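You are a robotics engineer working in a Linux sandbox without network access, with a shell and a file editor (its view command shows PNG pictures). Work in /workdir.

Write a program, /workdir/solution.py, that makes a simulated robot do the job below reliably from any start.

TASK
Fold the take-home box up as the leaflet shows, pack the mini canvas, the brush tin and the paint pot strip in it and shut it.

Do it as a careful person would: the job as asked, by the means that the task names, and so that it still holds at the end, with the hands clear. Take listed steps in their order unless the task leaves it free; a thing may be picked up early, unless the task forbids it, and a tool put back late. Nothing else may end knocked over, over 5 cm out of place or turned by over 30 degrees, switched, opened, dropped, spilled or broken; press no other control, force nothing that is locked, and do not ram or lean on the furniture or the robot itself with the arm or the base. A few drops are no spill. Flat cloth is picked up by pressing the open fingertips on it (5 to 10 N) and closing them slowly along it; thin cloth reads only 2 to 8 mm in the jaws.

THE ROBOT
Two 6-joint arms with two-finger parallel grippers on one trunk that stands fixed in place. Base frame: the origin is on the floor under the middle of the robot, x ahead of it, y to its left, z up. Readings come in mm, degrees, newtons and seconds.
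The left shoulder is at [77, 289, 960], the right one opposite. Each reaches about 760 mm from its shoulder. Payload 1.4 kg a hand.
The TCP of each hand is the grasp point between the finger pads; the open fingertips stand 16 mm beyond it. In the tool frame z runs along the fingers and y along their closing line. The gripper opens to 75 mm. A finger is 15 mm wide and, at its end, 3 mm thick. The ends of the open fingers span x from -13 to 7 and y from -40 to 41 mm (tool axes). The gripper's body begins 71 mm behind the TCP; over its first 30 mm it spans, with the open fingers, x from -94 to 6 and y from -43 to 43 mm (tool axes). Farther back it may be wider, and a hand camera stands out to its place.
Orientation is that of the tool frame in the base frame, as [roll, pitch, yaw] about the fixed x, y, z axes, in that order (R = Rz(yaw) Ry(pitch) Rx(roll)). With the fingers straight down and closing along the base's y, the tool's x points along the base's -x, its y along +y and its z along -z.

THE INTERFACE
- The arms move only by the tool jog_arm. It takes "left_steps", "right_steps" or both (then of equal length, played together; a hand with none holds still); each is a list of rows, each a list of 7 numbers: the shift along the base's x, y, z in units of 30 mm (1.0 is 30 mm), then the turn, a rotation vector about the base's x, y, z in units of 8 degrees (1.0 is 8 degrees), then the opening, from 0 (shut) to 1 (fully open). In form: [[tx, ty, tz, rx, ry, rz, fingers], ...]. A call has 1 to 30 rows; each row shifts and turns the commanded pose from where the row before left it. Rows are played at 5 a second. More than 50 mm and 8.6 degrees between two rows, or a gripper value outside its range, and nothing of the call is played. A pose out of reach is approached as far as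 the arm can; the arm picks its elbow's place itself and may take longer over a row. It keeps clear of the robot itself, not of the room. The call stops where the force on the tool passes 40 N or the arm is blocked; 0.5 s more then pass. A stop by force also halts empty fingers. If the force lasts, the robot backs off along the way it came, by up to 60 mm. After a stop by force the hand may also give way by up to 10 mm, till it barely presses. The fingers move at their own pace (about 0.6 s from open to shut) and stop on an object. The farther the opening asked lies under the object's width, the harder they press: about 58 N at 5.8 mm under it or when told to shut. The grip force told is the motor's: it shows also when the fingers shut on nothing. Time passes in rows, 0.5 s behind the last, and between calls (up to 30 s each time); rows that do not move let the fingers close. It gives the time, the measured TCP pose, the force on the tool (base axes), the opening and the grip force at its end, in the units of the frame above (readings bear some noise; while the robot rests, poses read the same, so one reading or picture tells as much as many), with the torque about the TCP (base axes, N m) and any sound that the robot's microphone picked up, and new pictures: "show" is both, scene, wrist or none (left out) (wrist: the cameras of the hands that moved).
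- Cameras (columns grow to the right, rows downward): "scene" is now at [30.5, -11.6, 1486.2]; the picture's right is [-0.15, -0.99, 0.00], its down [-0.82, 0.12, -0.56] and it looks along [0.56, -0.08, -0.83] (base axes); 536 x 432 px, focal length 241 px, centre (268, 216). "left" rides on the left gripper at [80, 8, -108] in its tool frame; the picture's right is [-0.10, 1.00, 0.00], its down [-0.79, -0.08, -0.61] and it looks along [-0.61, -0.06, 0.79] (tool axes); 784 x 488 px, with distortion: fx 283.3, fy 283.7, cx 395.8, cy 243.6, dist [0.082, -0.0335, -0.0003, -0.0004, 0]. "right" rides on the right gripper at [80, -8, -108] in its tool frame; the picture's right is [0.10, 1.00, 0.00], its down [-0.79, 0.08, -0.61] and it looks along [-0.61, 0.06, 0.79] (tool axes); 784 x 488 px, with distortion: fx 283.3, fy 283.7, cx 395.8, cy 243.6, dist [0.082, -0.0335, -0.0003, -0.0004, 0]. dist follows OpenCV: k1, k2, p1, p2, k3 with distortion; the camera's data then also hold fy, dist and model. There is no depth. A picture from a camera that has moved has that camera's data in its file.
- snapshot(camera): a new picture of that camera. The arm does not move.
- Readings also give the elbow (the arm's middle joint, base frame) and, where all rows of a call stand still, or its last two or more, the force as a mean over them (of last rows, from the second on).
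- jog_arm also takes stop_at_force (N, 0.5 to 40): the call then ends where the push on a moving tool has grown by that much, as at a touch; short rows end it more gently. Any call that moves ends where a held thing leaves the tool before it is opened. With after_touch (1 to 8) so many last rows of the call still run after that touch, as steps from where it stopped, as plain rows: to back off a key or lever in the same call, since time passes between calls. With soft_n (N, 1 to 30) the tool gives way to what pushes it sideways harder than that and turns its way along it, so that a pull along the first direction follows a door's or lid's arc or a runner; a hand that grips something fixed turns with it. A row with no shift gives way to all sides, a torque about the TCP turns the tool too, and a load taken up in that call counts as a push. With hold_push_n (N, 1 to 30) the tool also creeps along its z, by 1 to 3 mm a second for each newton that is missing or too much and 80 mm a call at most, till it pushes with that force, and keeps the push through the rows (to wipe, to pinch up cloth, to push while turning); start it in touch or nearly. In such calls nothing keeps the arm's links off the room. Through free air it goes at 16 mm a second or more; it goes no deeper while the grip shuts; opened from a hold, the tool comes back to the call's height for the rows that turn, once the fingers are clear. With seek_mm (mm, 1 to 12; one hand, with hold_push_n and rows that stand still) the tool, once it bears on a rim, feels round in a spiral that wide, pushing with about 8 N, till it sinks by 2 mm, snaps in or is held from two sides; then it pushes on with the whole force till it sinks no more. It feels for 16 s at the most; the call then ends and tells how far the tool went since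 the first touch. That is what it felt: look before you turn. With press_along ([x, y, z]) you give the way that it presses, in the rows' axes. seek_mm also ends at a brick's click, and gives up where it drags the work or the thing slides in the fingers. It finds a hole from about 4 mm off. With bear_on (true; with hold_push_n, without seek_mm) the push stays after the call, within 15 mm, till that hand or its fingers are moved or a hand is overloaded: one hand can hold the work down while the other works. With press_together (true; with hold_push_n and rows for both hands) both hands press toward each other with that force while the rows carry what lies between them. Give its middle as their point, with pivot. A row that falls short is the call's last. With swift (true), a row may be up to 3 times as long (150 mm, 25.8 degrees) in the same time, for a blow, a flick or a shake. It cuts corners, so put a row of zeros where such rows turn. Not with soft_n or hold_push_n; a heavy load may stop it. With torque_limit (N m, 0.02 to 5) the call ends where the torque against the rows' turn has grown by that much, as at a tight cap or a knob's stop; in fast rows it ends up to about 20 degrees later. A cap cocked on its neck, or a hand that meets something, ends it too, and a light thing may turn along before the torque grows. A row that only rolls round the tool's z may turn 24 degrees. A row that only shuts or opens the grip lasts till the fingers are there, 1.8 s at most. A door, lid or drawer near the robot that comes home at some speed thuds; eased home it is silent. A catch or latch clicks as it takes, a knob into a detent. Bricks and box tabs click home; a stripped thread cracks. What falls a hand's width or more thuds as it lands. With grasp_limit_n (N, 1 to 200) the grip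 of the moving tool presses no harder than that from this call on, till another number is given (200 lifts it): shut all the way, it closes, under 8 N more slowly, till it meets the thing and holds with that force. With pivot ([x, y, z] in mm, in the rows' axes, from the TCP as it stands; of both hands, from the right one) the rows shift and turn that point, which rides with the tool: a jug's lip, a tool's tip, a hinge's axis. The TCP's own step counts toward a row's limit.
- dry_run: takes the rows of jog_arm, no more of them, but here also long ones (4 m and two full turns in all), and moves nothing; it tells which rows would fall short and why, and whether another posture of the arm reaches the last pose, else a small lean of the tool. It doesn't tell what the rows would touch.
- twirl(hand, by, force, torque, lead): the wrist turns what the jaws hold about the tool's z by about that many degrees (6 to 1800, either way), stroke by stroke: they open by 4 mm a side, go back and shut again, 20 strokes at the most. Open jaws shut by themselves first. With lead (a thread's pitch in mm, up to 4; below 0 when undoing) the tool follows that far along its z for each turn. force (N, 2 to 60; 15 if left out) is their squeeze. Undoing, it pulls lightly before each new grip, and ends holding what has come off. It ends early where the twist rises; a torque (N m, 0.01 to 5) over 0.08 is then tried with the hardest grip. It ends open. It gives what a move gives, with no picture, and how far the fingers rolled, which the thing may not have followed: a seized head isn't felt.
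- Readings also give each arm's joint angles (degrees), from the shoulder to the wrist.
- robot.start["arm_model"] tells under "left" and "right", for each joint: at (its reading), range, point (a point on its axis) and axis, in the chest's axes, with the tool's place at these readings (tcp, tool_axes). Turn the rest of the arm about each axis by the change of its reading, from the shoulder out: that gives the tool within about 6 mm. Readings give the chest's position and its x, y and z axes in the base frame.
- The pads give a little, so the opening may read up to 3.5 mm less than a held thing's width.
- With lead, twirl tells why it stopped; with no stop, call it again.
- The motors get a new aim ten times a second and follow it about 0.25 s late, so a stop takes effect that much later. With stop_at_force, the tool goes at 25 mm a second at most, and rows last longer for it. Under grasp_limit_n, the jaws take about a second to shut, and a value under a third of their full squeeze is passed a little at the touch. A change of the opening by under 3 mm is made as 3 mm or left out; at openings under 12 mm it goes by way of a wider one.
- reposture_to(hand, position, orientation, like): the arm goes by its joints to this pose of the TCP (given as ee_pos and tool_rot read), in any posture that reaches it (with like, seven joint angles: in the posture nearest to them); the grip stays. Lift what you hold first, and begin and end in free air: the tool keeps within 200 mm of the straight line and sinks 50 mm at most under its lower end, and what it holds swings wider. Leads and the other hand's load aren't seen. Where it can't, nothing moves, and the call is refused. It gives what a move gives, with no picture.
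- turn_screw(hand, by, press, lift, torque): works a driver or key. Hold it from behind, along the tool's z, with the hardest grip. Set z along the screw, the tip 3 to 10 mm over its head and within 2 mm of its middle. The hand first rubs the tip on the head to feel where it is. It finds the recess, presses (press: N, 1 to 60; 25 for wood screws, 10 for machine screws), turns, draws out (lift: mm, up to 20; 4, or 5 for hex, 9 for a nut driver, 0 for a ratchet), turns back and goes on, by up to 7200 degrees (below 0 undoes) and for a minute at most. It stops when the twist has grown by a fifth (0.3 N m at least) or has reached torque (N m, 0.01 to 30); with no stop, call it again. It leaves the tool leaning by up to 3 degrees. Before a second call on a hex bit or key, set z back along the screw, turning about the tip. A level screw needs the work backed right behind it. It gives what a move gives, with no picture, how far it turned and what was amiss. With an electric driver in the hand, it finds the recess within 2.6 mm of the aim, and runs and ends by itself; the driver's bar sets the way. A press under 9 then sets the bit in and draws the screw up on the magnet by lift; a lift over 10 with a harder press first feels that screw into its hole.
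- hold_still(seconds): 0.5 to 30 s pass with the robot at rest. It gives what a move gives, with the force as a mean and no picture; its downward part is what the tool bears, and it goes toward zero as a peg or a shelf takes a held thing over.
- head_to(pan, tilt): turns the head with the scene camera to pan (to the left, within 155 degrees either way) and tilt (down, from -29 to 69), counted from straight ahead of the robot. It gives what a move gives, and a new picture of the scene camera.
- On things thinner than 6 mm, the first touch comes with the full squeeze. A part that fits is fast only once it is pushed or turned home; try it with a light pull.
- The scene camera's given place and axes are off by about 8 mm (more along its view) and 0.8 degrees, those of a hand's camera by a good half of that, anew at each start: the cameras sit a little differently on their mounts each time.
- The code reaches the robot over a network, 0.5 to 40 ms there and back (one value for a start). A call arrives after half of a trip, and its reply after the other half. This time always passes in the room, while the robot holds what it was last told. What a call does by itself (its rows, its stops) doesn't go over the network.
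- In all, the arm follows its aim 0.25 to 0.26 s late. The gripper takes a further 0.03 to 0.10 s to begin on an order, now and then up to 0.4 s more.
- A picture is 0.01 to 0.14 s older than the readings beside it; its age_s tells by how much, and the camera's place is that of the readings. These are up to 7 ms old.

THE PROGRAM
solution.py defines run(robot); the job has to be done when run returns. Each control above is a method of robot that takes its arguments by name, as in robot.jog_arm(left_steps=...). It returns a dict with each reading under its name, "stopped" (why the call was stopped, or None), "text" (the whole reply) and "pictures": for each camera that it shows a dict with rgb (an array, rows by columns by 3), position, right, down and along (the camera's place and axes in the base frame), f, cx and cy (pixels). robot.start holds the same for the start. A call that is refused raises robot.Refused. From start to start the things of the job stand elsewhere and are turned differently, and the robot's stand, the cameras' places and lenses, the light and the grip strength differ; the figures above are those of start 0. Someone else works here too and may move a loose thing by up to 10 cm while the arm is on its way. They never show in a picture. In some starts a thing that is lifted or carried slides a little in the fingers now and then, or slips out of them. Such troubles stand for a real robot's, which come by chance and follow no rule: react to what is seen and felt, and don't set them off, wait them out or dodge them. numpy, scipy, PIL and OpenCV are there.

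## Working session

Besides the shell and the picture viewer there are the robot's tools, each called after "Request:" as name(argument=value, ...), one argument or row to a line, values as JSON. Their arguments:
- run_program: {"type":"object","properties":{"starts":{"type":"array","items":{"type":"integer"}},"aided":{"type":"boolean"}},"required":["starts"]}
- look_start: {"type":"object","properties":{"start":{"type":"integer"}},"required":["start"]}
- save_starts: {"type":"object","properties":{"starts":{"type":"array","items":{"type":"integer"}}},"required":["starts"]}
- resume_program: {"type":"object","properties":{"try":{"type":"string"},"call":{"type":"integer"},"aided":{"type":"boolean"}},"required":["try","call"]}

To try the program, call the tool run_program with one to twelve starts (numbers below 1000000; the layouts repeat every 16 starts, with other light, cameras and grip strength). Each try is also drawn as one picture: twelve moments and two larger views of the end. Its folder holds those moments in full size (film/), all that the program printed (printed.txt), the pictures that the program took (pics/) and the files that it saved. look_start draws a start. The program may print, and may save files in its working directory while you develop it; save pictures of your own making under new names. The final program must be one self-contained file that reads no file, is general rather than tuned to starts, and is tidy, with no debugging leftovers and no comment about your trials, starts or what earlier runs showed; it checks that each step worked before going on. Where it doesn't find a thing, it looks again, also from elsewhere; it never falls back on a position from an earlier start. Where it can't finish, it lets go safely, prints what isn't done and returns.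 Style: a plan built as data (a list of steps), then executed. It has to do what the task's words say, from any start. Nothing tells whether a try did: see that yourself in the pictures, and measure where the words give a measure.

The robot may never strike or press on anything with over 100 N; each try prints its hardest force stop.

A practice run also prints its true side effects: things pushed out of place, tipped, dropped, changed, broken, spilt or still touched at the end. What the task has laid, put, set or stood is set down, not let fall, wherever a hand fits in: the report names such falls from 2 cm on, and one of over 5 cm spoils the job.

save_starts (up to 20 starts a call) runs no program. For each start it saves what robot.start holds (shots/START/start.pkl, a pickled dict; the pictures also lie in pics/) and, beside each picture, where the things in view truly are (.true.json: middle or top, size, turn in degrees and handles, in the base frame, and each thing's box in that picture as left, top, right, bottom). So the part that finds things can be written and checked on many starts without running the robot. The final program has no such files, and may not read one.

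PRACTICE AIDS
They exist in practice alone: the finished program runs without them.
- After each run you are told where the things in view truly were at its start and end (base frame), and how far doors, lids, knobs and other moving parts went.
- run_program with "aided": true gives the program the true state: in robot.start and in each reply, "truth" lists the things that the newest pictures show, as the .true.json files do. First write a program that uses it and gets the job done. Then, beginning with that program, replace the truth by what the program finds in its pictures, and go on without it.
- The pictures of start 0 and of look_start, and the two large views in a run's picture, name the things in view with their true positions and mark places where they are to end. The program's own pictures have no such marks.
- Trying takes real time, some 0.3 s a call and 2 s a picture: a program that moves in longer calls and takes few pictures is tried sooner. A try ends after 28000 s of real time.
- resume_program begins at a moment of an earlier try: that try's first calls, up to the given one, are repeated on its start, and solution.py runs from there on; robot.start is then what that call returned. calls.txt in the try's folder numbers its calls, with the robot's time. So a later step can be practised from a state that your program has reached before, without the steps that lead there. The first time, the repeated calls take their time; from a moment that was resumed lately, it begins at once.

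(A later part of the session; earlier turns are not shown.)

```bash
cd /workdir/runs; for s in 51 52 53 54 55 58; do echo "#### $s"; awk '/== pack the brush/,/== fold the back wall/' 090_start$s/log.txt | grep -v " look \|^CKPT\|==" | cut -c1-110; done
```

```text
#### 51
687 sight brush tin [-1.  2. -1.] 
687 carry left (0, -8, 0, 0) to [ 378. -118.  271.] at 431,231,2 true 417,246,738,3 
692 grip l -47,-332,6 e=-1,3,-0/1,-0,0 F=-2,1,0 g=35.2/24 
698 down l 15,12,6 e=2,-2,-3/-1,-1,-0 F=-0,-0,6 g=35.2/24 
703 sight brush tin [  -2.     3.  -180.1] 
703 left it at 376,-115,271 true 363,-98,741,91 
706 sight mini canvas [-3.  1.  0.] 
706 carry left (0, 0, 0, 0) to [334.  66.  54.] at 313,177,22 true 300,191,738,22 
709 grip l 74,-283,5 e=0,0,-1/-0,-0,0 F=0,-1,1 g=49.3/24 
714 down l 57,-173,4 e=2,-2,-1/-1,-0,-0 F=0,-1,5 g=49.3/24 
719 sight mini canvas [-2.   0.   0.1] 
719 left it at 332,66,54 true 319,80,738,54 
726 sight mini canvas [ 5.  0. -1.] 
726 carry right (0, 0, 0, 0) to [ 431. -118.  451.] at 337,66,53 true 319,80,738,54 
731 grip r 52,-170,6 e=1,1,0/-0,0,-0 F=-2,-1,3 g=49.3/24 
737 down r -37,15,8 e=2,1,-0/0,0,0 F=0,1,7 g=49.3/24 
742 sight mini canvas [  -1.     0.  -359.9] 
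742 left it at 430,-118,451 true 414,-103,741,91 
749 sight paint pot strip [-2.  3.  0.] 
749 carry left (15, -8, -8, 0) to [ 338. -119.  271.] at 316,271,42 true 303,286,739,43 
753 grip l 69,-376,7 e=1,1,-1/0,-0,0 F=-1,-0,2 g=24.3/22 
759 down l 54,13,8 e=0,-1,-3/-0,-0,0 F=2,-2,6 g=24.3/22 
764 sight paint pot strip None 
767 left it at 339,-113,90 true 326,-100,742,90 
#### 52
784 sight brush tin [-7. -2.  1.] 
784 carry left (0, -15, 0, 180) to [ 376. -120.  455.] at 546,248,158 true 545,243,738,159 
789 grip l -191,-337,7 e=0,-1,0/0,0,0 F=1,-1,4 g=35.3/25 
795 down l 15,11,6 e=3,-3,-4/-1,-0,-0 F=2,-3,6 g=35.3/25 
800 sight brush tin [  -3.     5.  -361.1] 
800 left it at 373,-115,454 true 374,-122,741,95 
806 sight mini canvas [ 0. -2.  0.] 
806 carry left (0, -15, 8, 180) to [ 427. -115.  455.] at 427,214,112 true 424,209,738,112 
811 grip l -69,-314,12 e=-0,-1,2/-0,-0,0 F=2,-1,1 g=49.7/25 
817 down l -35,11,11 e=3,-3,-2/-1,-1,-0 F=1,-2,7 g=49.6/24 
823 sight mini canvas [  -6.     7.  -360.2] 
823 left it at 421,-108,455 true 425,-116,741,96 
831 sight paint pot strip [ 5.  1. -1.] 
831 carry right (-15, 15, 8, 180) to [ 335. -123.  275.] at 333,159,5 true 329,153,739,6 
836 grip r 29,-284,27 e=0,-16,18/-3,1,-0 F=2,2,-1 g=24.2/23 
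   ! 837  right hand out of reach, approached as far as the arm can: r
840 TROUBLE the right hand cannot reach [328. 162. 823.] [ 70.2  79.4  12.8  89.9 104.7 -99.7] 
   ! 846  right hand out of reach, approached as far as the arm can: r
847 sight paint pot strip [  0.   4. 158.] 
852 sight paint pot strip [  1.   0. 180.] 
852 carry right (0, 0, 8, 0) to [ 336. -123.  455.] at 334,163,-17 true 331,158,739,164 
857 grip r 31,-272,6 e=2,1,-1/-0,-1,-0 F=2,4,1 g=24.2/24 
863 down r 56,16,10 e=3,2,-0/0,-1,0 F=1,-0,8 g=24.1/23 
868 sight paint pot strip [  -3.    -3.  -361.2] 
868 left it at 333,-126,454 true 335,-132,742,94 
#### 53
730 sight brush tin [-3. -1.  0.] 
730 carry left (0, -8, 0, 180) to [ 377. -117.  454.] at 464,180,133 true 453,176,738,133 
735 grip l -105,-271,11 e=-10,4,4/1,2,-0 F=1,-2,2 g=35.2/24 
741 down l 14,14,9 e=0,0,0/0,-0,-0 F=0,-3,9 g=35.2/24 
746 sight brush tin [   0.    10.  -361.2] 
746 left it at 377,-107,453 true 365,-110,741,93 
752 sight mini canvas [-1. -1.  4.] 
752 carry left (0, -15, 8, 180) to [ 429. -113.  454.] at 504,246,143 true 491,243,738,142 
757 grip l -146,-339,22 e=-6,-0,12/0,2,0 F=-3,-1,-2 g=0.0/0 
762 sight mini canvas [5. 5. 1.] 
762 left it at 509,251,144 true 496,250,738,144 
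768 sight mini canvas [0. 2. 0.] 
768 carry left (0, -15, 8, 180) to [ 429. -113.  454.] at 509,253,144 true 496,250,738,144 
772 grip l -145,-345,8 e=1,0,-2/0,-0,0 F=2,-1,3 g=49.9/25 
778 down l -37,11,11 e=2,-2,-2/-1,-0,0 F=-1,1,5 g=49.5/23 
783 sight mini canvas [  -4.     3.  -359.1] 
783 left it at 425,-110,455 true 414,-113,741,95 
789 sight paint pot strip [2. 3. 0.] 
789 carry left (0, -8, -8, 0) to [ 337. -120.  274.] at 395,230,75 true 382,226,739,75 
794 grip l -30,-332,7 e=0,-1,-1/-0,0,0 F=1,-1,4 g=24.4/24 
801 down l 52,13,23 e=-0,-1,12/-0,-0,0 F=-2,1,12 g=24.2/23 
807 sight paint pot strip None 
810 left it at 368,-106,90 true 319,-120,745,94 
#### 54
631 sight brush tin [ 2.  0. -1.] 
631 carry left (0, -8, 0, 0) to [ 377. -119.  271.] at 428,184,76 true 407,182,738,75 
636 grip l -40,-290,5 e=4,-1,-1/-1,-1,-0 F=-0,-0,3 g=35.5/24 
643 down l 17,8,10 e=4,-5,1/-1,-1,-0 F=1,-2,6 g=35.1/24 
649 sight brush tin [  -5.     6.  -180.2] 
649 left it at 372,-113,271 true 350,-116,741,90 
657 sight mini canvas [ 5.  2. -2.] 
657 carry right (0, 0, 8, 180) to [ 429. -118.  451.] at 330,178,156 true 306,176,738,157 
662 grip r 52,-280,3 e=-2,4,-6/-0,-0,-1 F=0,-1,3 g=50.3/24 
668 down r -39,17,7 e=0,2,-5/1,0,-0 F=-0,1,4 g=50.3/25 
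673 sight mini canvas [  -1.     4.  -360.2] 
673 left it at 428,-114,451 true 404,-117,741,91 
680 sight paint pot strip [4. 2. 0.] 
680 carry left (0, -8, -8, 0) to [ 337. -120.  271.] at 493,202,80 true 472,198,739,79 
685 grip l -114,-303,11 e=-4,1,3/-0,0,0 F=1,-1,1 g=23.0/23 
692 down l 54,15,13 e=1,1,2/0,0,0 F=-4,3,10 g=23.0/22 
698 sight paint pot strip None 
702 left it at 376,-111,89 true 314,-123,742,89 
#### 55
819 sight brush tin [-5.  2. -1.] 
819 carry left (0, -15, 0, 0) to [ 378. -121.  278.] at 494,197,95 true 490,185,738,95 
823 grip l -146,-286,5 e=1,-0,-2/0,-0,-0 F=-0,0,0 g=2.9/0 
828 sight brush tin None 
831 left it at 520,109,96 true 511,99,738,95 
836 sight brush tin [-5.  0. -1.] 
836 carry left (-15, -15, 0, 0) to [ 377. -121.  278.] at 515,109,95 true 511,99,738,95 
841 grip l -152,-196,1 e=3,-0,-6/-0,-0,-0 F=1,-1,2 g=35.5/23 
848 down l 15,11,3 e=2,-4,-6/-1,-0,-0 F=2,-4,4 g=35.5/23 
853 sight brush tin [  -3.   10. -181.] 
853 left it at 374,-111,277 true 368,-119,741,96 
859 sight mini canvas [ 0. -1.  0.] 
859 carry left (0, -15, 8, 180) to [ 429. -114.  458.] at 406,192,158 true 400,185,738,156 
864 grip l -60,-291,12 e=-2,1,2/0,0,-0 F=1,-1,1 g=49.6/22 
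870 down l -38,12,12 e=0,-2,-1/-0,-0,0 F=-0,3,8 g=49.8/22 
875 sight mini canvas [  -3.     8.  -360.9] 
875 left it at 426,-106,457 true 420,-115,741,97 
882 sight paint pot strip [ 5. -3.  0.] 
882 carry right (0, -15, -8, 0) to [ 338. -127.  278.] at 308,187,71 true 300,185,739,71 
887 grip r 40,-304,10 e=0,-2,1/-1,0,-0 F=-1,-3,-1 g=23.0/22 
893 down r 57,11,11 e=4,-1,0/-0,1,-1 F=-1,0,13 g=22.9/22 
898 sight paint pot strip None 
901 left it at 334,-128,96 true 325,-135,742,95 
#### 58
688 sight brush tin [-5.  0.  0.] 
688 carry left (-30, -8, 0, 0) to [ 376. -116.  274.] at 416,285,113 true 402,279,738,113 
693 grip l -48,-385,5 e=8,-2,-1/-0,-2,0 F=-1,-0,3 g=35.4/21 
700 down l 15,10,5 e=2,-5,-4/-1,-1,0 F=4,-6,4 g=35.4/26 
705 sight brush tin [  -5.     6.  -181.2] 
705 left it at 371,-110,273 true 360,-120,741,93 
708 sight mini canvas [-10.   9.  -2.] 
708 carry left (0, 15, 0, 180) to [334.  69. 234.] at 269,329,123 true 264,315,738,123 
712 grip l 88,-439,6 e=1,-1,-1/0,-0,0 F=1,-1,3 g=49.5/22 
718 down l 44,-176,5 e=2,-3,-2/-1,-0,-0 F=-0,-1,3 g=49.5/21 
723 sight mini canvas [   6.    13.  -179.2] 
723 left it at 340,82,235 true 326,79,738,55 
730 sight mini canvas [   4.    1. -181.] 
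730 carry right (0, 0, 0, 180) to [ 428. -112.  274.] at 344,83,234 true 326,79,738,55 
735 grip r 34,-185,-0 e=3,2,-6/1,-0,0 F=0,0,2 g=49.6/21 
740 down r -36,14,5 e=2,1,-4/-0,-0,0 F=-1,-1,1 g=49.6/21 
745 sight mini canvas [  -3.     2.  -180.3] 
745 left it at 425,-110,274 true 409,-114,741,94 
751 sight paint pot strip [ 3. -2.  0.] 
751 carry right (0, -15, 8, 180) to [ 337. -119.  274.] at 418,150,165 true 403,147,739,165 
756 grip r -46,-248,3 e=3,1,-6/0,-0,0 F=-1,-1,3 g=24.1/21 
762 down r 56,16,8 e=3,1,-4/0,-1,0 F=-0,-1,1 g=24.0/26 
767 sight paint pot strip None 
770 left it at 332,-116,98 true 317,-122,742,97 
```

```bash
cd /workdir/src; wc -l *.py; cat b.sh; cat arm.py
```

```text
   349 arm.py
    48 cam.py
    24 const.py
     3 cur.py
    80 devjob.py
     5 head.py
   512 job1.py
   412 job2.py
   185 job3.py
    71 kin.py
    18 lk.py
    26 load.py
   117 mock.py
    77 model.py
    31 plan.py
    19 plan0.py
    16 pz.py
     1 resume.py
   240 see.py
    13 sm.py
    63 spy.py
    13 st.py
    12 stops.py
    16 t1.py
    19 t2.py
    16 t3.py
    76 things.py
    10 tm.py
  2472 total
#!/bin/bash
# b.sh "RUN:start:CK ..."|-  < run-body ; S="layouts for the mock"
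cd /workdir/src; cat > cur.py
if [ "$1" = "-" ]; then echo > resume.py; else python3 - $1 <<'P'
import sys,glob,base64,zlib,pickle
out=[]
for spec in sys.argv[1:]:
    r=spec.split(':'); d=glob.glob(f'/workdir/runs/{int(r[0]):03d}_start{r[1]}')[0]
    b=open(f'{d}/ck_{r[2]}.pkl','rb').read()
    out.append(base64.b64encode(zlib.compress(b)).decode())
    print(d.split('/')[-1],'call',pickle.loads(b)['n'])
open('resume.py','w').write('RESUME = %r\n'%out)
P
fi
cat head.py kin.py cam.py model.py see.py things.py arm.py const.py job1.py job2.py job3.py plan0.py plan.py spy.py devjob.py resume.py cur.py > ../solution.py; python3 -m py_compile ../solution.py
OMP_NUM_THREADS=1 OPENBLAS_NUM_THREADS=1 python3 mock.py $S 2>&1 | tail -${TAIL:-25} | cut -c1-200
HANDS = ('left', 'right')
TIP = np.array([2.0, 0.0, 16.0])
LINK_MASSES = (1.24, 0.85, 0.46, 0.35, 0.7)
ERROR_SIZE = np.r_[[2.5] * 6, [0.2, 0.15, 0.6], [1.0] * 3, [10.0] * 3, [0.08] * 6, [0.5] * 3]
ERROR_MEAN = np.r_[[0.0] * 6, [0.05, 0.0, 0.5], 0, 0, 0, 0, 0, 0, [0.2, 0.1, 0.05, 0.0, 0.1, 0.06], 0, 0, 0]

JOINT_STIFFNESS = np.radians([80e3, 80e3, 80e3, 10e3, 10e3, 10e3])

UNMODELLED = np.diag([0.25] * 3 + [1.0] * 3) ** 2
LINK_FLEX = np.array([0.04, 0.04, 0.04, 0.4, 0.4, 0.4])
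MOST_LEAD = 92.0

class Arm:
    load, extra = np.zeros(6), np.zeros(3)

    def __init__(self, start, name):
        self.name = name
        self.kin = Kin(start, name)
        self.read(start)
        cam = Cam(start['pictures'][name])
        p, R = np.array(start[name + '_ee_pos']), rpy(start[name + '_tool_rot'])
        self.mount_R, self.mount_t = R.T @ cam.R, R.T @ (cam.t - p)
        self.backdrop = cam.rgb
        self.cmd = (p, R)
        self.goal = self.q.copy()
        self.side = np.zeros(6)
        self.up = np.array([0.42, 0.9, 0.75, 0.9, 0.8, 0.7])
        self.down = -np.array([0.42, 1.1, 1.2, 0.9, 0.8, 0.7])
        self.q_cmd = self.q.copy()
        self.opening = 75.0
        self.error = ERROR_MEAN.copy()
        self.fix = np.zeros(6)
        self.seen = []

    def read(self, reply):
        self.q = self.kin.ik(np.array(reply[self.name + '_ee_pos']), rpy(reply[self.name + '_tool_rot']), np.array(reply[self.name + '_joint angles'])[USED], clip=False)[0]
        self.gap, self.squeeze = reply[self.name + '_finger_gap'], reply[self.name + '_finger_force']
        self.force = np.array(reply[self.name + '_force'])

    def gravity(self, q):
        p, R, pts, axs = self.kin.chain(q)
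        at = [(pts[1] + pts[2]) / 2, (pts[2] + pts[3]) / 2, (pts[3] + pts[4]) / 2, pts[5], p + R @ [-35, 0, -85]]
        moment = [sum(m * (c - pts[j]) for m, c in zip(LINK_MASSES[j - 1:], at[j - 1:])) for j in (1, 2, 3)]
        return np.array([0, *(np.cross(m, -0.00981 * Z) @ a for m, a in zip(moment, axs[1:4])), 0, 0])

    def yielding(self, q, wrench):
        """How far the joints' aims must lead for the hand to push with this force (N) and torque (N mm)."""
        return self.torque(q, wrench) / JOINT_STIFFNESS + self.flex(q, wrench)

    def bearable(self, q, wrench):
        """The wrench, scaled down so that the aim doesn't lead so far that the arm counts as blocked."""
        lead = self.kin.jac(q) @ self.yielding(q, wrench)
        return wrench / max(1, np.linalg.norm(lead[:3]) / MOST_LEAD, np.linalg.norm(lead[3:]) / 19)

    def torque(self, q, wrench):
        return self.kin.jac(q).T @ (wrench * np.r_[[180 / np.pi] * 3, 1, 1, 1])

    def flex(self, q, wrench):
        return self.torque(q, wrench) * LINK_FLEX / 1000

    def drag(self, q):
        return np.array([1, 0.4 + 0.125 * abs(self.gravity(q)[1]), 1, 1, 1, 1])

    def joint_error(self, load, side, e):
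        return e[:6] + np.r_[0, e[6:9], 0, 0] * load - e[15:21] * side

    def true(self, q=None, side=None, e=None, load=None, fixed=True):
        q = self.q - self.flex(self.q, self.load) if q is None else q
        e = self.error if e is None else e
        p, R = self.kin.fk(q + self.joint_error(self.gravity(q) if load is None else load, self.side if side is None else side, e))
        Q, base = from_rotvec(e[9:12]), self.kin.point[0]
        p, R = Q @ (p - base) + base + e[12:15], Q @ R
        return (p + self.fix[3:], from_rotvec(self.fix[:3]) @ R) if fixed else (p, R)

    def tip(self):
        p, R = self.true()
        return p + R @ TIP

    def solve(self, p, R, q0=None, side=None):
        q0 = self.goal if q0 is None else q0
        e = self.error
        Q, base = from_rotvec(e[9:12]), self.kin.point[0]
        off = self.joint_error(self.gravity(q0), 0 * q0 if side is None else side, e)
        q, miss = self.kin.ik(Q.T @ (p - self.fix[3:] - e[12:15] - base) + base, Q.T @ from_rotvec(-self.fix[:3]) @ R, q0 + off, clip=False)
        return q - self.joint_error(self.gravity(q - off), 0 * q0 if side is None else side, e), miss

    def reach(self, p, R):
        """Joint angles for a pose, found afresh, or None."""
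        toward = p - self.kin.point[0]
        q = np.array([np.degrees(np.arctan2(toward[1], toward[0])), 25, 80, 70, 90, 0.0])
        q[5] = rotvec(self.kin.fk(q)[1].T @ R)[2]
        q, miss = self.solve(p, R, q)
        q = (q + 180) % 360 - 180
        return q if miss < 1 else None

    def slack(self, way, q=None):
        """The least room that the joints keep to their limits along these poses."""
        q, least = self.reach(*way[0][:2]) if q is None else q, 90
        for p, R, *_ in way:
            if q is None:
                return -90
            q, miss = self.solve(p, R, q)
            hull = HAND_HULL @ R.T + p
            least = min(least, self.margin(q) if miss < 1 else -90, np.maximum(hull[:, 0] - 198, hull[:, 2] - 865).min() / 3)
        return least

    def margin(self, q):
        return np.min(np.minimum(q - self.kin.range[:, 0], self.kin.range[:, 1] - q) - [0, 0, 8, 0, 0, 0])

    def camera(self, pic):
        cam = Cam(pic)
        p, R = self.true()
        cam.R, cam.t = R @ from_rotvec(self.error[21:]) @ self.mount_R, p + R @ self.mount_t
        cam.pivot, cam.mask = p, hand_mask(cam, p, R, hand_parts(self.gap), 4)
        return cam

    def hide(self, cam):
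        """Marks what this arm covers in a picture taken from the head."""
        p, R = self.true()
        joints = self.kin.chain(self.q)[2]
        for a, b, radius in zip(joints[1:], joints[2:], (62, 55, 45, 42)):
            for c in np.linspace(a, b, 12):
                depth = (c - cam.t) @ cam.R[:, 2]
                cv2.circle(cam.mask, tuple(int(u) for u in cam.project(c)), int(radius * cam.f[0] * np.linalg.norm(c - cam.t) / max(depth, 150) ** 2), 1, -1)
        cam.mask |= hand_mask(cam, p, R, hand_parts(self.gap) + [HAND_HULL[:12], HAND_HULL[[0, 1, 2, 3, 12, 13, 14, 15]]], 3)

    def learn(self, cam, spread):
        """Takes in where the hand's camera was found to be; what the arm's model can't explain is kept as a passing fix."""
        q = self.q - self.flex(self.q, self.load)
        self.seen.append((q, self.side.copy(), self.gravity(q), cam.R.copy(), cam.t.copy(), spread))
        self.refit()
        self.fix = UNMODELLED @ np.linalg.solve(UNMODELLED + spread, self.miss(self.seen[-1], self.error))

    def miss(self, obs, e):
        q, side, load, Rc, tc, cov = obs
        p, R = self.true(q, side, e, load, fixed=False)
        Q = Rc @ (R @ from_rotvec(e[21:]) @ self.mount_R).T
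        return np.r_[rotvec(Q), tc - p - Q @ R @ self.mount_t]

    def varied(self, most):
        """The newest sightings, with no more than two in like postures."""
        kept = []
        for obs in self.seen[::-1]:
            if len(kept) < most and sum(np.abs(obs[0] - o[0]).max() < 15 for o in kept) < 2:
                kept.append(obs)
        return kept

    def refit(self):
        obs = self.varied(20)
        white = [np.linalg.inv(np.linalg.cholesky(2 * o[5] + UNMODELLED)) for o in obs]
        def res(e):
            return np.concatenate([w @ self.miss(o, e) for o, w in zip(obs, white)] + [(e - ERROR_MEAN) / ERROR_SIZE])
        e = self.error
        for _ in range(2):
            r = res(e)
            J = np.stack([(res(e + 0.01 * d) - r) / 0.01 for d in np.eye(len(e))], 1)
            w = np.r_[1 / np.sqrt(1 + (r[:-len(e)] / 2) ** 2), np.ones(len(e))]
            e = e - np.linalg.solve(J.T @ (J * w[:, None]), J.T @ (w * r))
        self.error = e

FINGER_PARTS = [
    [(7, 0, 16), (7, 1.6, 16), (-3, 0, 16), (-3, 1.6, 16), (7, 0, -4), (7, 5, -4), (-23, 0, -4), (-23, 5, -4)],
    [(7, 0, -4), (7, 5, -4), (-23, 0, -4), (-23, 5, -4), (7, 0, -45), (7, 23, -45), (-64, 0, -45), (-64, 23, -45)],
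    [(7, 0, -45), (7, 24, -45), (-64, 0, -45), (-64, 24, -45), (7, 0, -66), (7, 27, -66), (-80, 0, -66), (-80, 27, -66)],
    [(8, -40, -60), (8, 27, -60), (-80, -40, -60), (-80, 27, -60), (8, -40, -72), (8, 27, -72), (-80, -40, -72), (-80, 27, -72)],
]
BODY_PART = [(x, y, z) for x in (8, -94) for y in (-45, 45) for z in (-70, -150)]

HAND_HULL = np.array(BODY_PART + [(x, y, z) for x, z in ((102, -88), (102, -130), (-4, -270), (-84, -270)) for y in (-30, 30)], float)

def hand_parts(gap):
    parts = [(np.array(part, float) + [0, gap / 2, 0]) * [1, s, 1] for part in FINGER_PARTS for s in (1, -1)]
    return parts + [np.array(BODY_PART, float)]

def finger_points(gap):
    """Points on the fingers' outer edges, from the place between their tips."""
    return np.array([(x, s * (gap / 2 + np.interp(d, [0, 20, 61], [2.6, 6, 24])), -d) for d in range(0, 62, 2) for x in (5, -5 - d) for s in (1, -1)])

def hand_mask(cam, p, R, parts, grow):
    mask = np.zeros(cam.rgb.shape[:2], np.uint8)
    for part in parts:
        uv = cam.project(part @ R.T + p)
        cv2.fillConvexPoly(mask, cv2.convexHull(np.clip(uv, -3000, 3000).astype(np.int32)), 1)
    return cv2.dilate(mask, np.ones((2 * grow + 1,) * 2, np.uint8))

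def between(a, b, s):
    return a[0] + s * (b[0] - a[0]), from_rotvec(s * rotvec(b[1] @ a[1].T)) @ a[1]

class Rig:
    def __init__(self, robot):
        self.robot = robot
        self.reply = robot.start
        self.arm = {h: Arm(robot.start, h) for h in HANDS}
        self.clicks = 0

    def take(self, reply):
        self.reply = reply
        self.clicks += sum(line.count('click') for line in reply['text'].split('\n') if line.startswith('heard'))
        for arm in self.arm.values():
            arm.read(reply)

    def joint_path(self, arm, way, speed):
        """way: list of (p, R[, opening[, wrench]]); gives joint goals, openings and wrenches, one for each row."""
        pose, q, opening, load, out = arm.true(arm.goal, 0 * arm.goal), arm.goal, arm.opening, arm.load, []
        for p, R, *rest in way:
            new = rest[0] if rest and rest[0] is not None else opening
            wrench = rest[1] if len(rest) > 1 else np.zeros(6)
            n = int(np.ceil(max(0.1, np.linalg.norm(p - pose[0]) / speed, np.linalg.norm(rotvec(R @ pose[1].T)) / min(6.0, 2 + speed / 5), np.linalg.norm(wrench[:3] - load[:3]) / 6)))
            for i in range(1, n + 1):
                q, miss = arm.solve(*between(pose, (p, R), i / n), q)
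                if miss > 1 or arm.margin(q) < -4:
                    raise Trouble(f'the {arm.name} hand cannot reach {np.round(p)} {np.round(q)}')
                push = load + (wrench - load) * i / n
                out.append((q, new, arm.bearable(q, push)))
            pose, opening, load = (p, R), new, wrench
        return out

    def play(self, paths, show=None, from_reading=False, **options):
        n = max(len(path) for path in paths.values())
        rows = {h: [] for h in paths}
        for i in range(n):
            steps = {}
            for h, path in paths.items():
                arm = self.arm[h]
                q, arm.opening, arm.load = path[min(i, len(path) - 1)]
                arm.side = np.clip(arm.side + (q - arm.goal) / 0.05, -1, 1)
                if from_reading:
                    off = q + arm.flex(q, arm.load) - arm.q + arm.error[15:21] * arm.side
                    arm.side = np.where(np.abs(off) > 0.15, np.sign(off), arm.side)
                arm.goal = q
                lead = np.where(arm.side > 0, arm.up, -arm.down) * arm.side * arm.drag(q) + arm.error[15:21] * arm.side
                arm.q_cmd = np.clip(q + lead + arm.yielding(q, arm.load), arm.kin.range[:, 0] + 0.4, arm.kin.range[:, 1] - 0.4)
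                p, R = arm.kin.fk(arm.q_cmd)
                steps[h] = np.r_[(p - arm.cmd[0]) / 30, rotvec(R @ arm.cmd[1].T) / 8]
                arm.cmd = (p, R)
            k = int(np.ceil(max(0.1, *(max(np.linalg.norm(s[:3]) / 1.6, np.linalg.norm(s[3:]) / 1.05) for s in steps.values()))))
            for h, s in steps.items():
                rows[h] += [[*map(float, s / k), float(np.clip(self.arm[h].opening / 75, 0, 1))]] * k
        n = len(rows[h])
        for i in range(0, n, 30):
            args = {h + '_steps': r[i:i + 30] for h, r in rows.items()}
            if show and i + 30 >= n:
                args['show'] = show
            self.take(self.robot.jog_arm(**args, **options))
            if self.reply['stopped'] or 'out of reach' in self.reply['text']:
                self.recover(paths)
                return False
        return True

    def recover(self, moved):
        """A stop sets both hands' aims to where they are; a hand that only held something takes up its push again."""
        for h, arm in self.arm.items():
            if h in moved or self.reply['stopped']:
                arm.cmd = arm.kin.fk(arm.q)
            if h in moved:
                arm.goal, arm.q_cmd, arm.side, arm.load = arm.q.copy(), arm.q.copy(), np.zeros(6), np.zeros(6)
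        for h, arm in self.arm.items():
            if h not in moved and self.reply['stopped']:
                self.play({h: [(arm.goal, arm.opening, arm.load * s) for s in (0.25, 0.5, 0.75, 1)]})

    def move(self, ways, speed=30, settle=0, **options):
        paths = {h: self.joint_path(self.arm[h], way, speed) for h, way in ways.items()}
        for h in ways:
            self.arm[h].extra = np.zeros(3)
        n = max(len(path) for path in paths.values()) + (4 if settle else 0)
        ok = self.play({h: path + path[-1:] * (n - len(path)) for h, path in paths.items()}, **options)
        for n in range(settle if ok else 0):
            if not self.settle(list(ways), 3.0 if n else 1.2):
                break
        return ok

    def follow(self, h, way, most, speed=8, within=3.0, tries=4):
        """Follows waypoints against an uncertain load, adding the more push the more the hand lags; gives the last lag."""
        arm = self.arm[h]
        for p, R, opening, wrench in way:
            lever = np.vstack([np.eye(3), np.cross(R @ TIP, np.eye(3)).T])
            for _ in range(tries):
                extra = arm.extra / max(1, np.linalg.norm(arm.extra) / most)
                path = self.joint_path(arm, [(p, R, opening, wrench + lever @ extra)], speed)
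                self.play({h: path + path[-1:]}, from_reading=True)
                lag = p + R @ TIP - arm.tip()
                give = np.stack([(arm.kin.jac(arm.goal) @ arm.yielding(arm.goal, w))[:3] for w in lever.T], 1)
                arm.extra = extra + 0.55 * np.linalg.solve(give + 0.3 * np.eye(3), lag)
                if np.linalg.norm(lag) < within:
                    break
        return lag

    def swing(self, goals):
        """Moves hands through free air by their joints; goals: hand -> (p, R, opening)."""
        paths = {}
        for h, (p, R, opening, *_) in goals.items():
            arm = self.arm[h]
            arm.fix = np.zeros(6)
            q = arm.reach(p, R)
            if q is None or arm.margin(q) < 0.5:
                raise Trouble(f'the {h} hand cannot reach {np.round(p)} {q}')
            (p0, R0), (p1, R1) = arm.kin.fk(arm.goal), arm.kin.fk(q)
            n = int(np.ceil(max(1, np.linalg.norm(p1 - p0) / 36, np.abs(q - arm.goal).max() / 7, np.linalg.norm(rotvec(R1 @ R0.T)) / 7)))
            paths[h] = [(arm.goal + (q - arm.goal) * min(1, i / n), opening, np.zeros(6)) for i in range(1, n + 3)]
        return self.play(paths)

    def go(self, h, p, R, *opening, **options):
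        return self.move({h: [(np.array(p, float), R, *opening)]}, **options)

    def settle(self, hands, within):
        paths = {}
        for h in hands:
            arm = self.arm[h]
            lead = (arm.q_cmd - arm.q) / arm.drag(arm.q)
            arm.up += 0.7 * np.where(arm.side > 0.99, np.clip(lead, 0.2, 2.2) - arm.up, 0)
            arm.down += 0.7 * np.where(arm.side < -0.99, np.clip(lead, -2.2, -0.2) - arm.down, 0)
            want, have = arm.true(arm.goal, 0 * arm.goal), arm.true()
            if np.linalg.norm(want[0] - have[0]) > within:
                off = arm.goal - (arm.q - arm.error[15:21] * arm.side)
                arm.side = np.where(np.abs(off) > 0.12, np.sign(off), arm.side)
                paths[h] = [(arm.goal, arm.opening, arm.load)] * 4
        return bool(paths) and self.play(paths)

    def wait(self, seconds):
        self.take(self.robot.hold_still(seconds=seconds))

    def picture(self, name):
        pic = self.robot.snapshot(camera=name)['pictures'][name]
        return self.arm[name].camera(pic) if name in HANDS else Cam(pic)

def tool(along, camera_side):
    z = unit(along)
    x = unit(np.array(camera_side, float) - z * (z @ camera_side))
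    return np.c_[x, np.cross(z, x), z]

class Trouble(Exception):
    pass

def find_tips(cam, p, R, gap):
    out = []
    for s in (1, -1):
        u = cam.project(p + R @ [7, s * (gap / 2 + 1), 16])
        x0, y0 = int(u[0]) - 30, int(u[1]) - 35
        w = cv2.resize(cam.rgb[y0:y0 + 80, x0:x0 + 60, 0].astype(np.float32), None, fx=4, fy=4, interpolation=cv2.INTER_CUBIC)
        _, label = cv2.connectedComponents((w < (np.percentile(w, 3) + np.percentile(w, 70)) / 2).astype(np.uint8))
        if not label[-1].any():
            return None
        ys, xs = np.nonzero(label == np.bincount(label[-1][label[-1] > 0]).argmax())
        top = ys.min()
        out.append([x0 + (xs[(ys >= top + 2) & (ys < top + 6)].mean() + 0.5) / 4 - 0.5, y0 + top / 4 - 0.5])
    r = cam.ray(np.array(out)) @ R
    A, span = np.c_[r[0], -r[1]], np.array([0, gap + 2.0, 0])
    k = np.linalg.lstsq(A, span, rcond=None)[0]
    return np.array([7, 0, 13.2]) - (r[0] * k[0] + r[1] * k[1]) / 2 if np.linalg.norm(A @ k - span) < 3 else None
```

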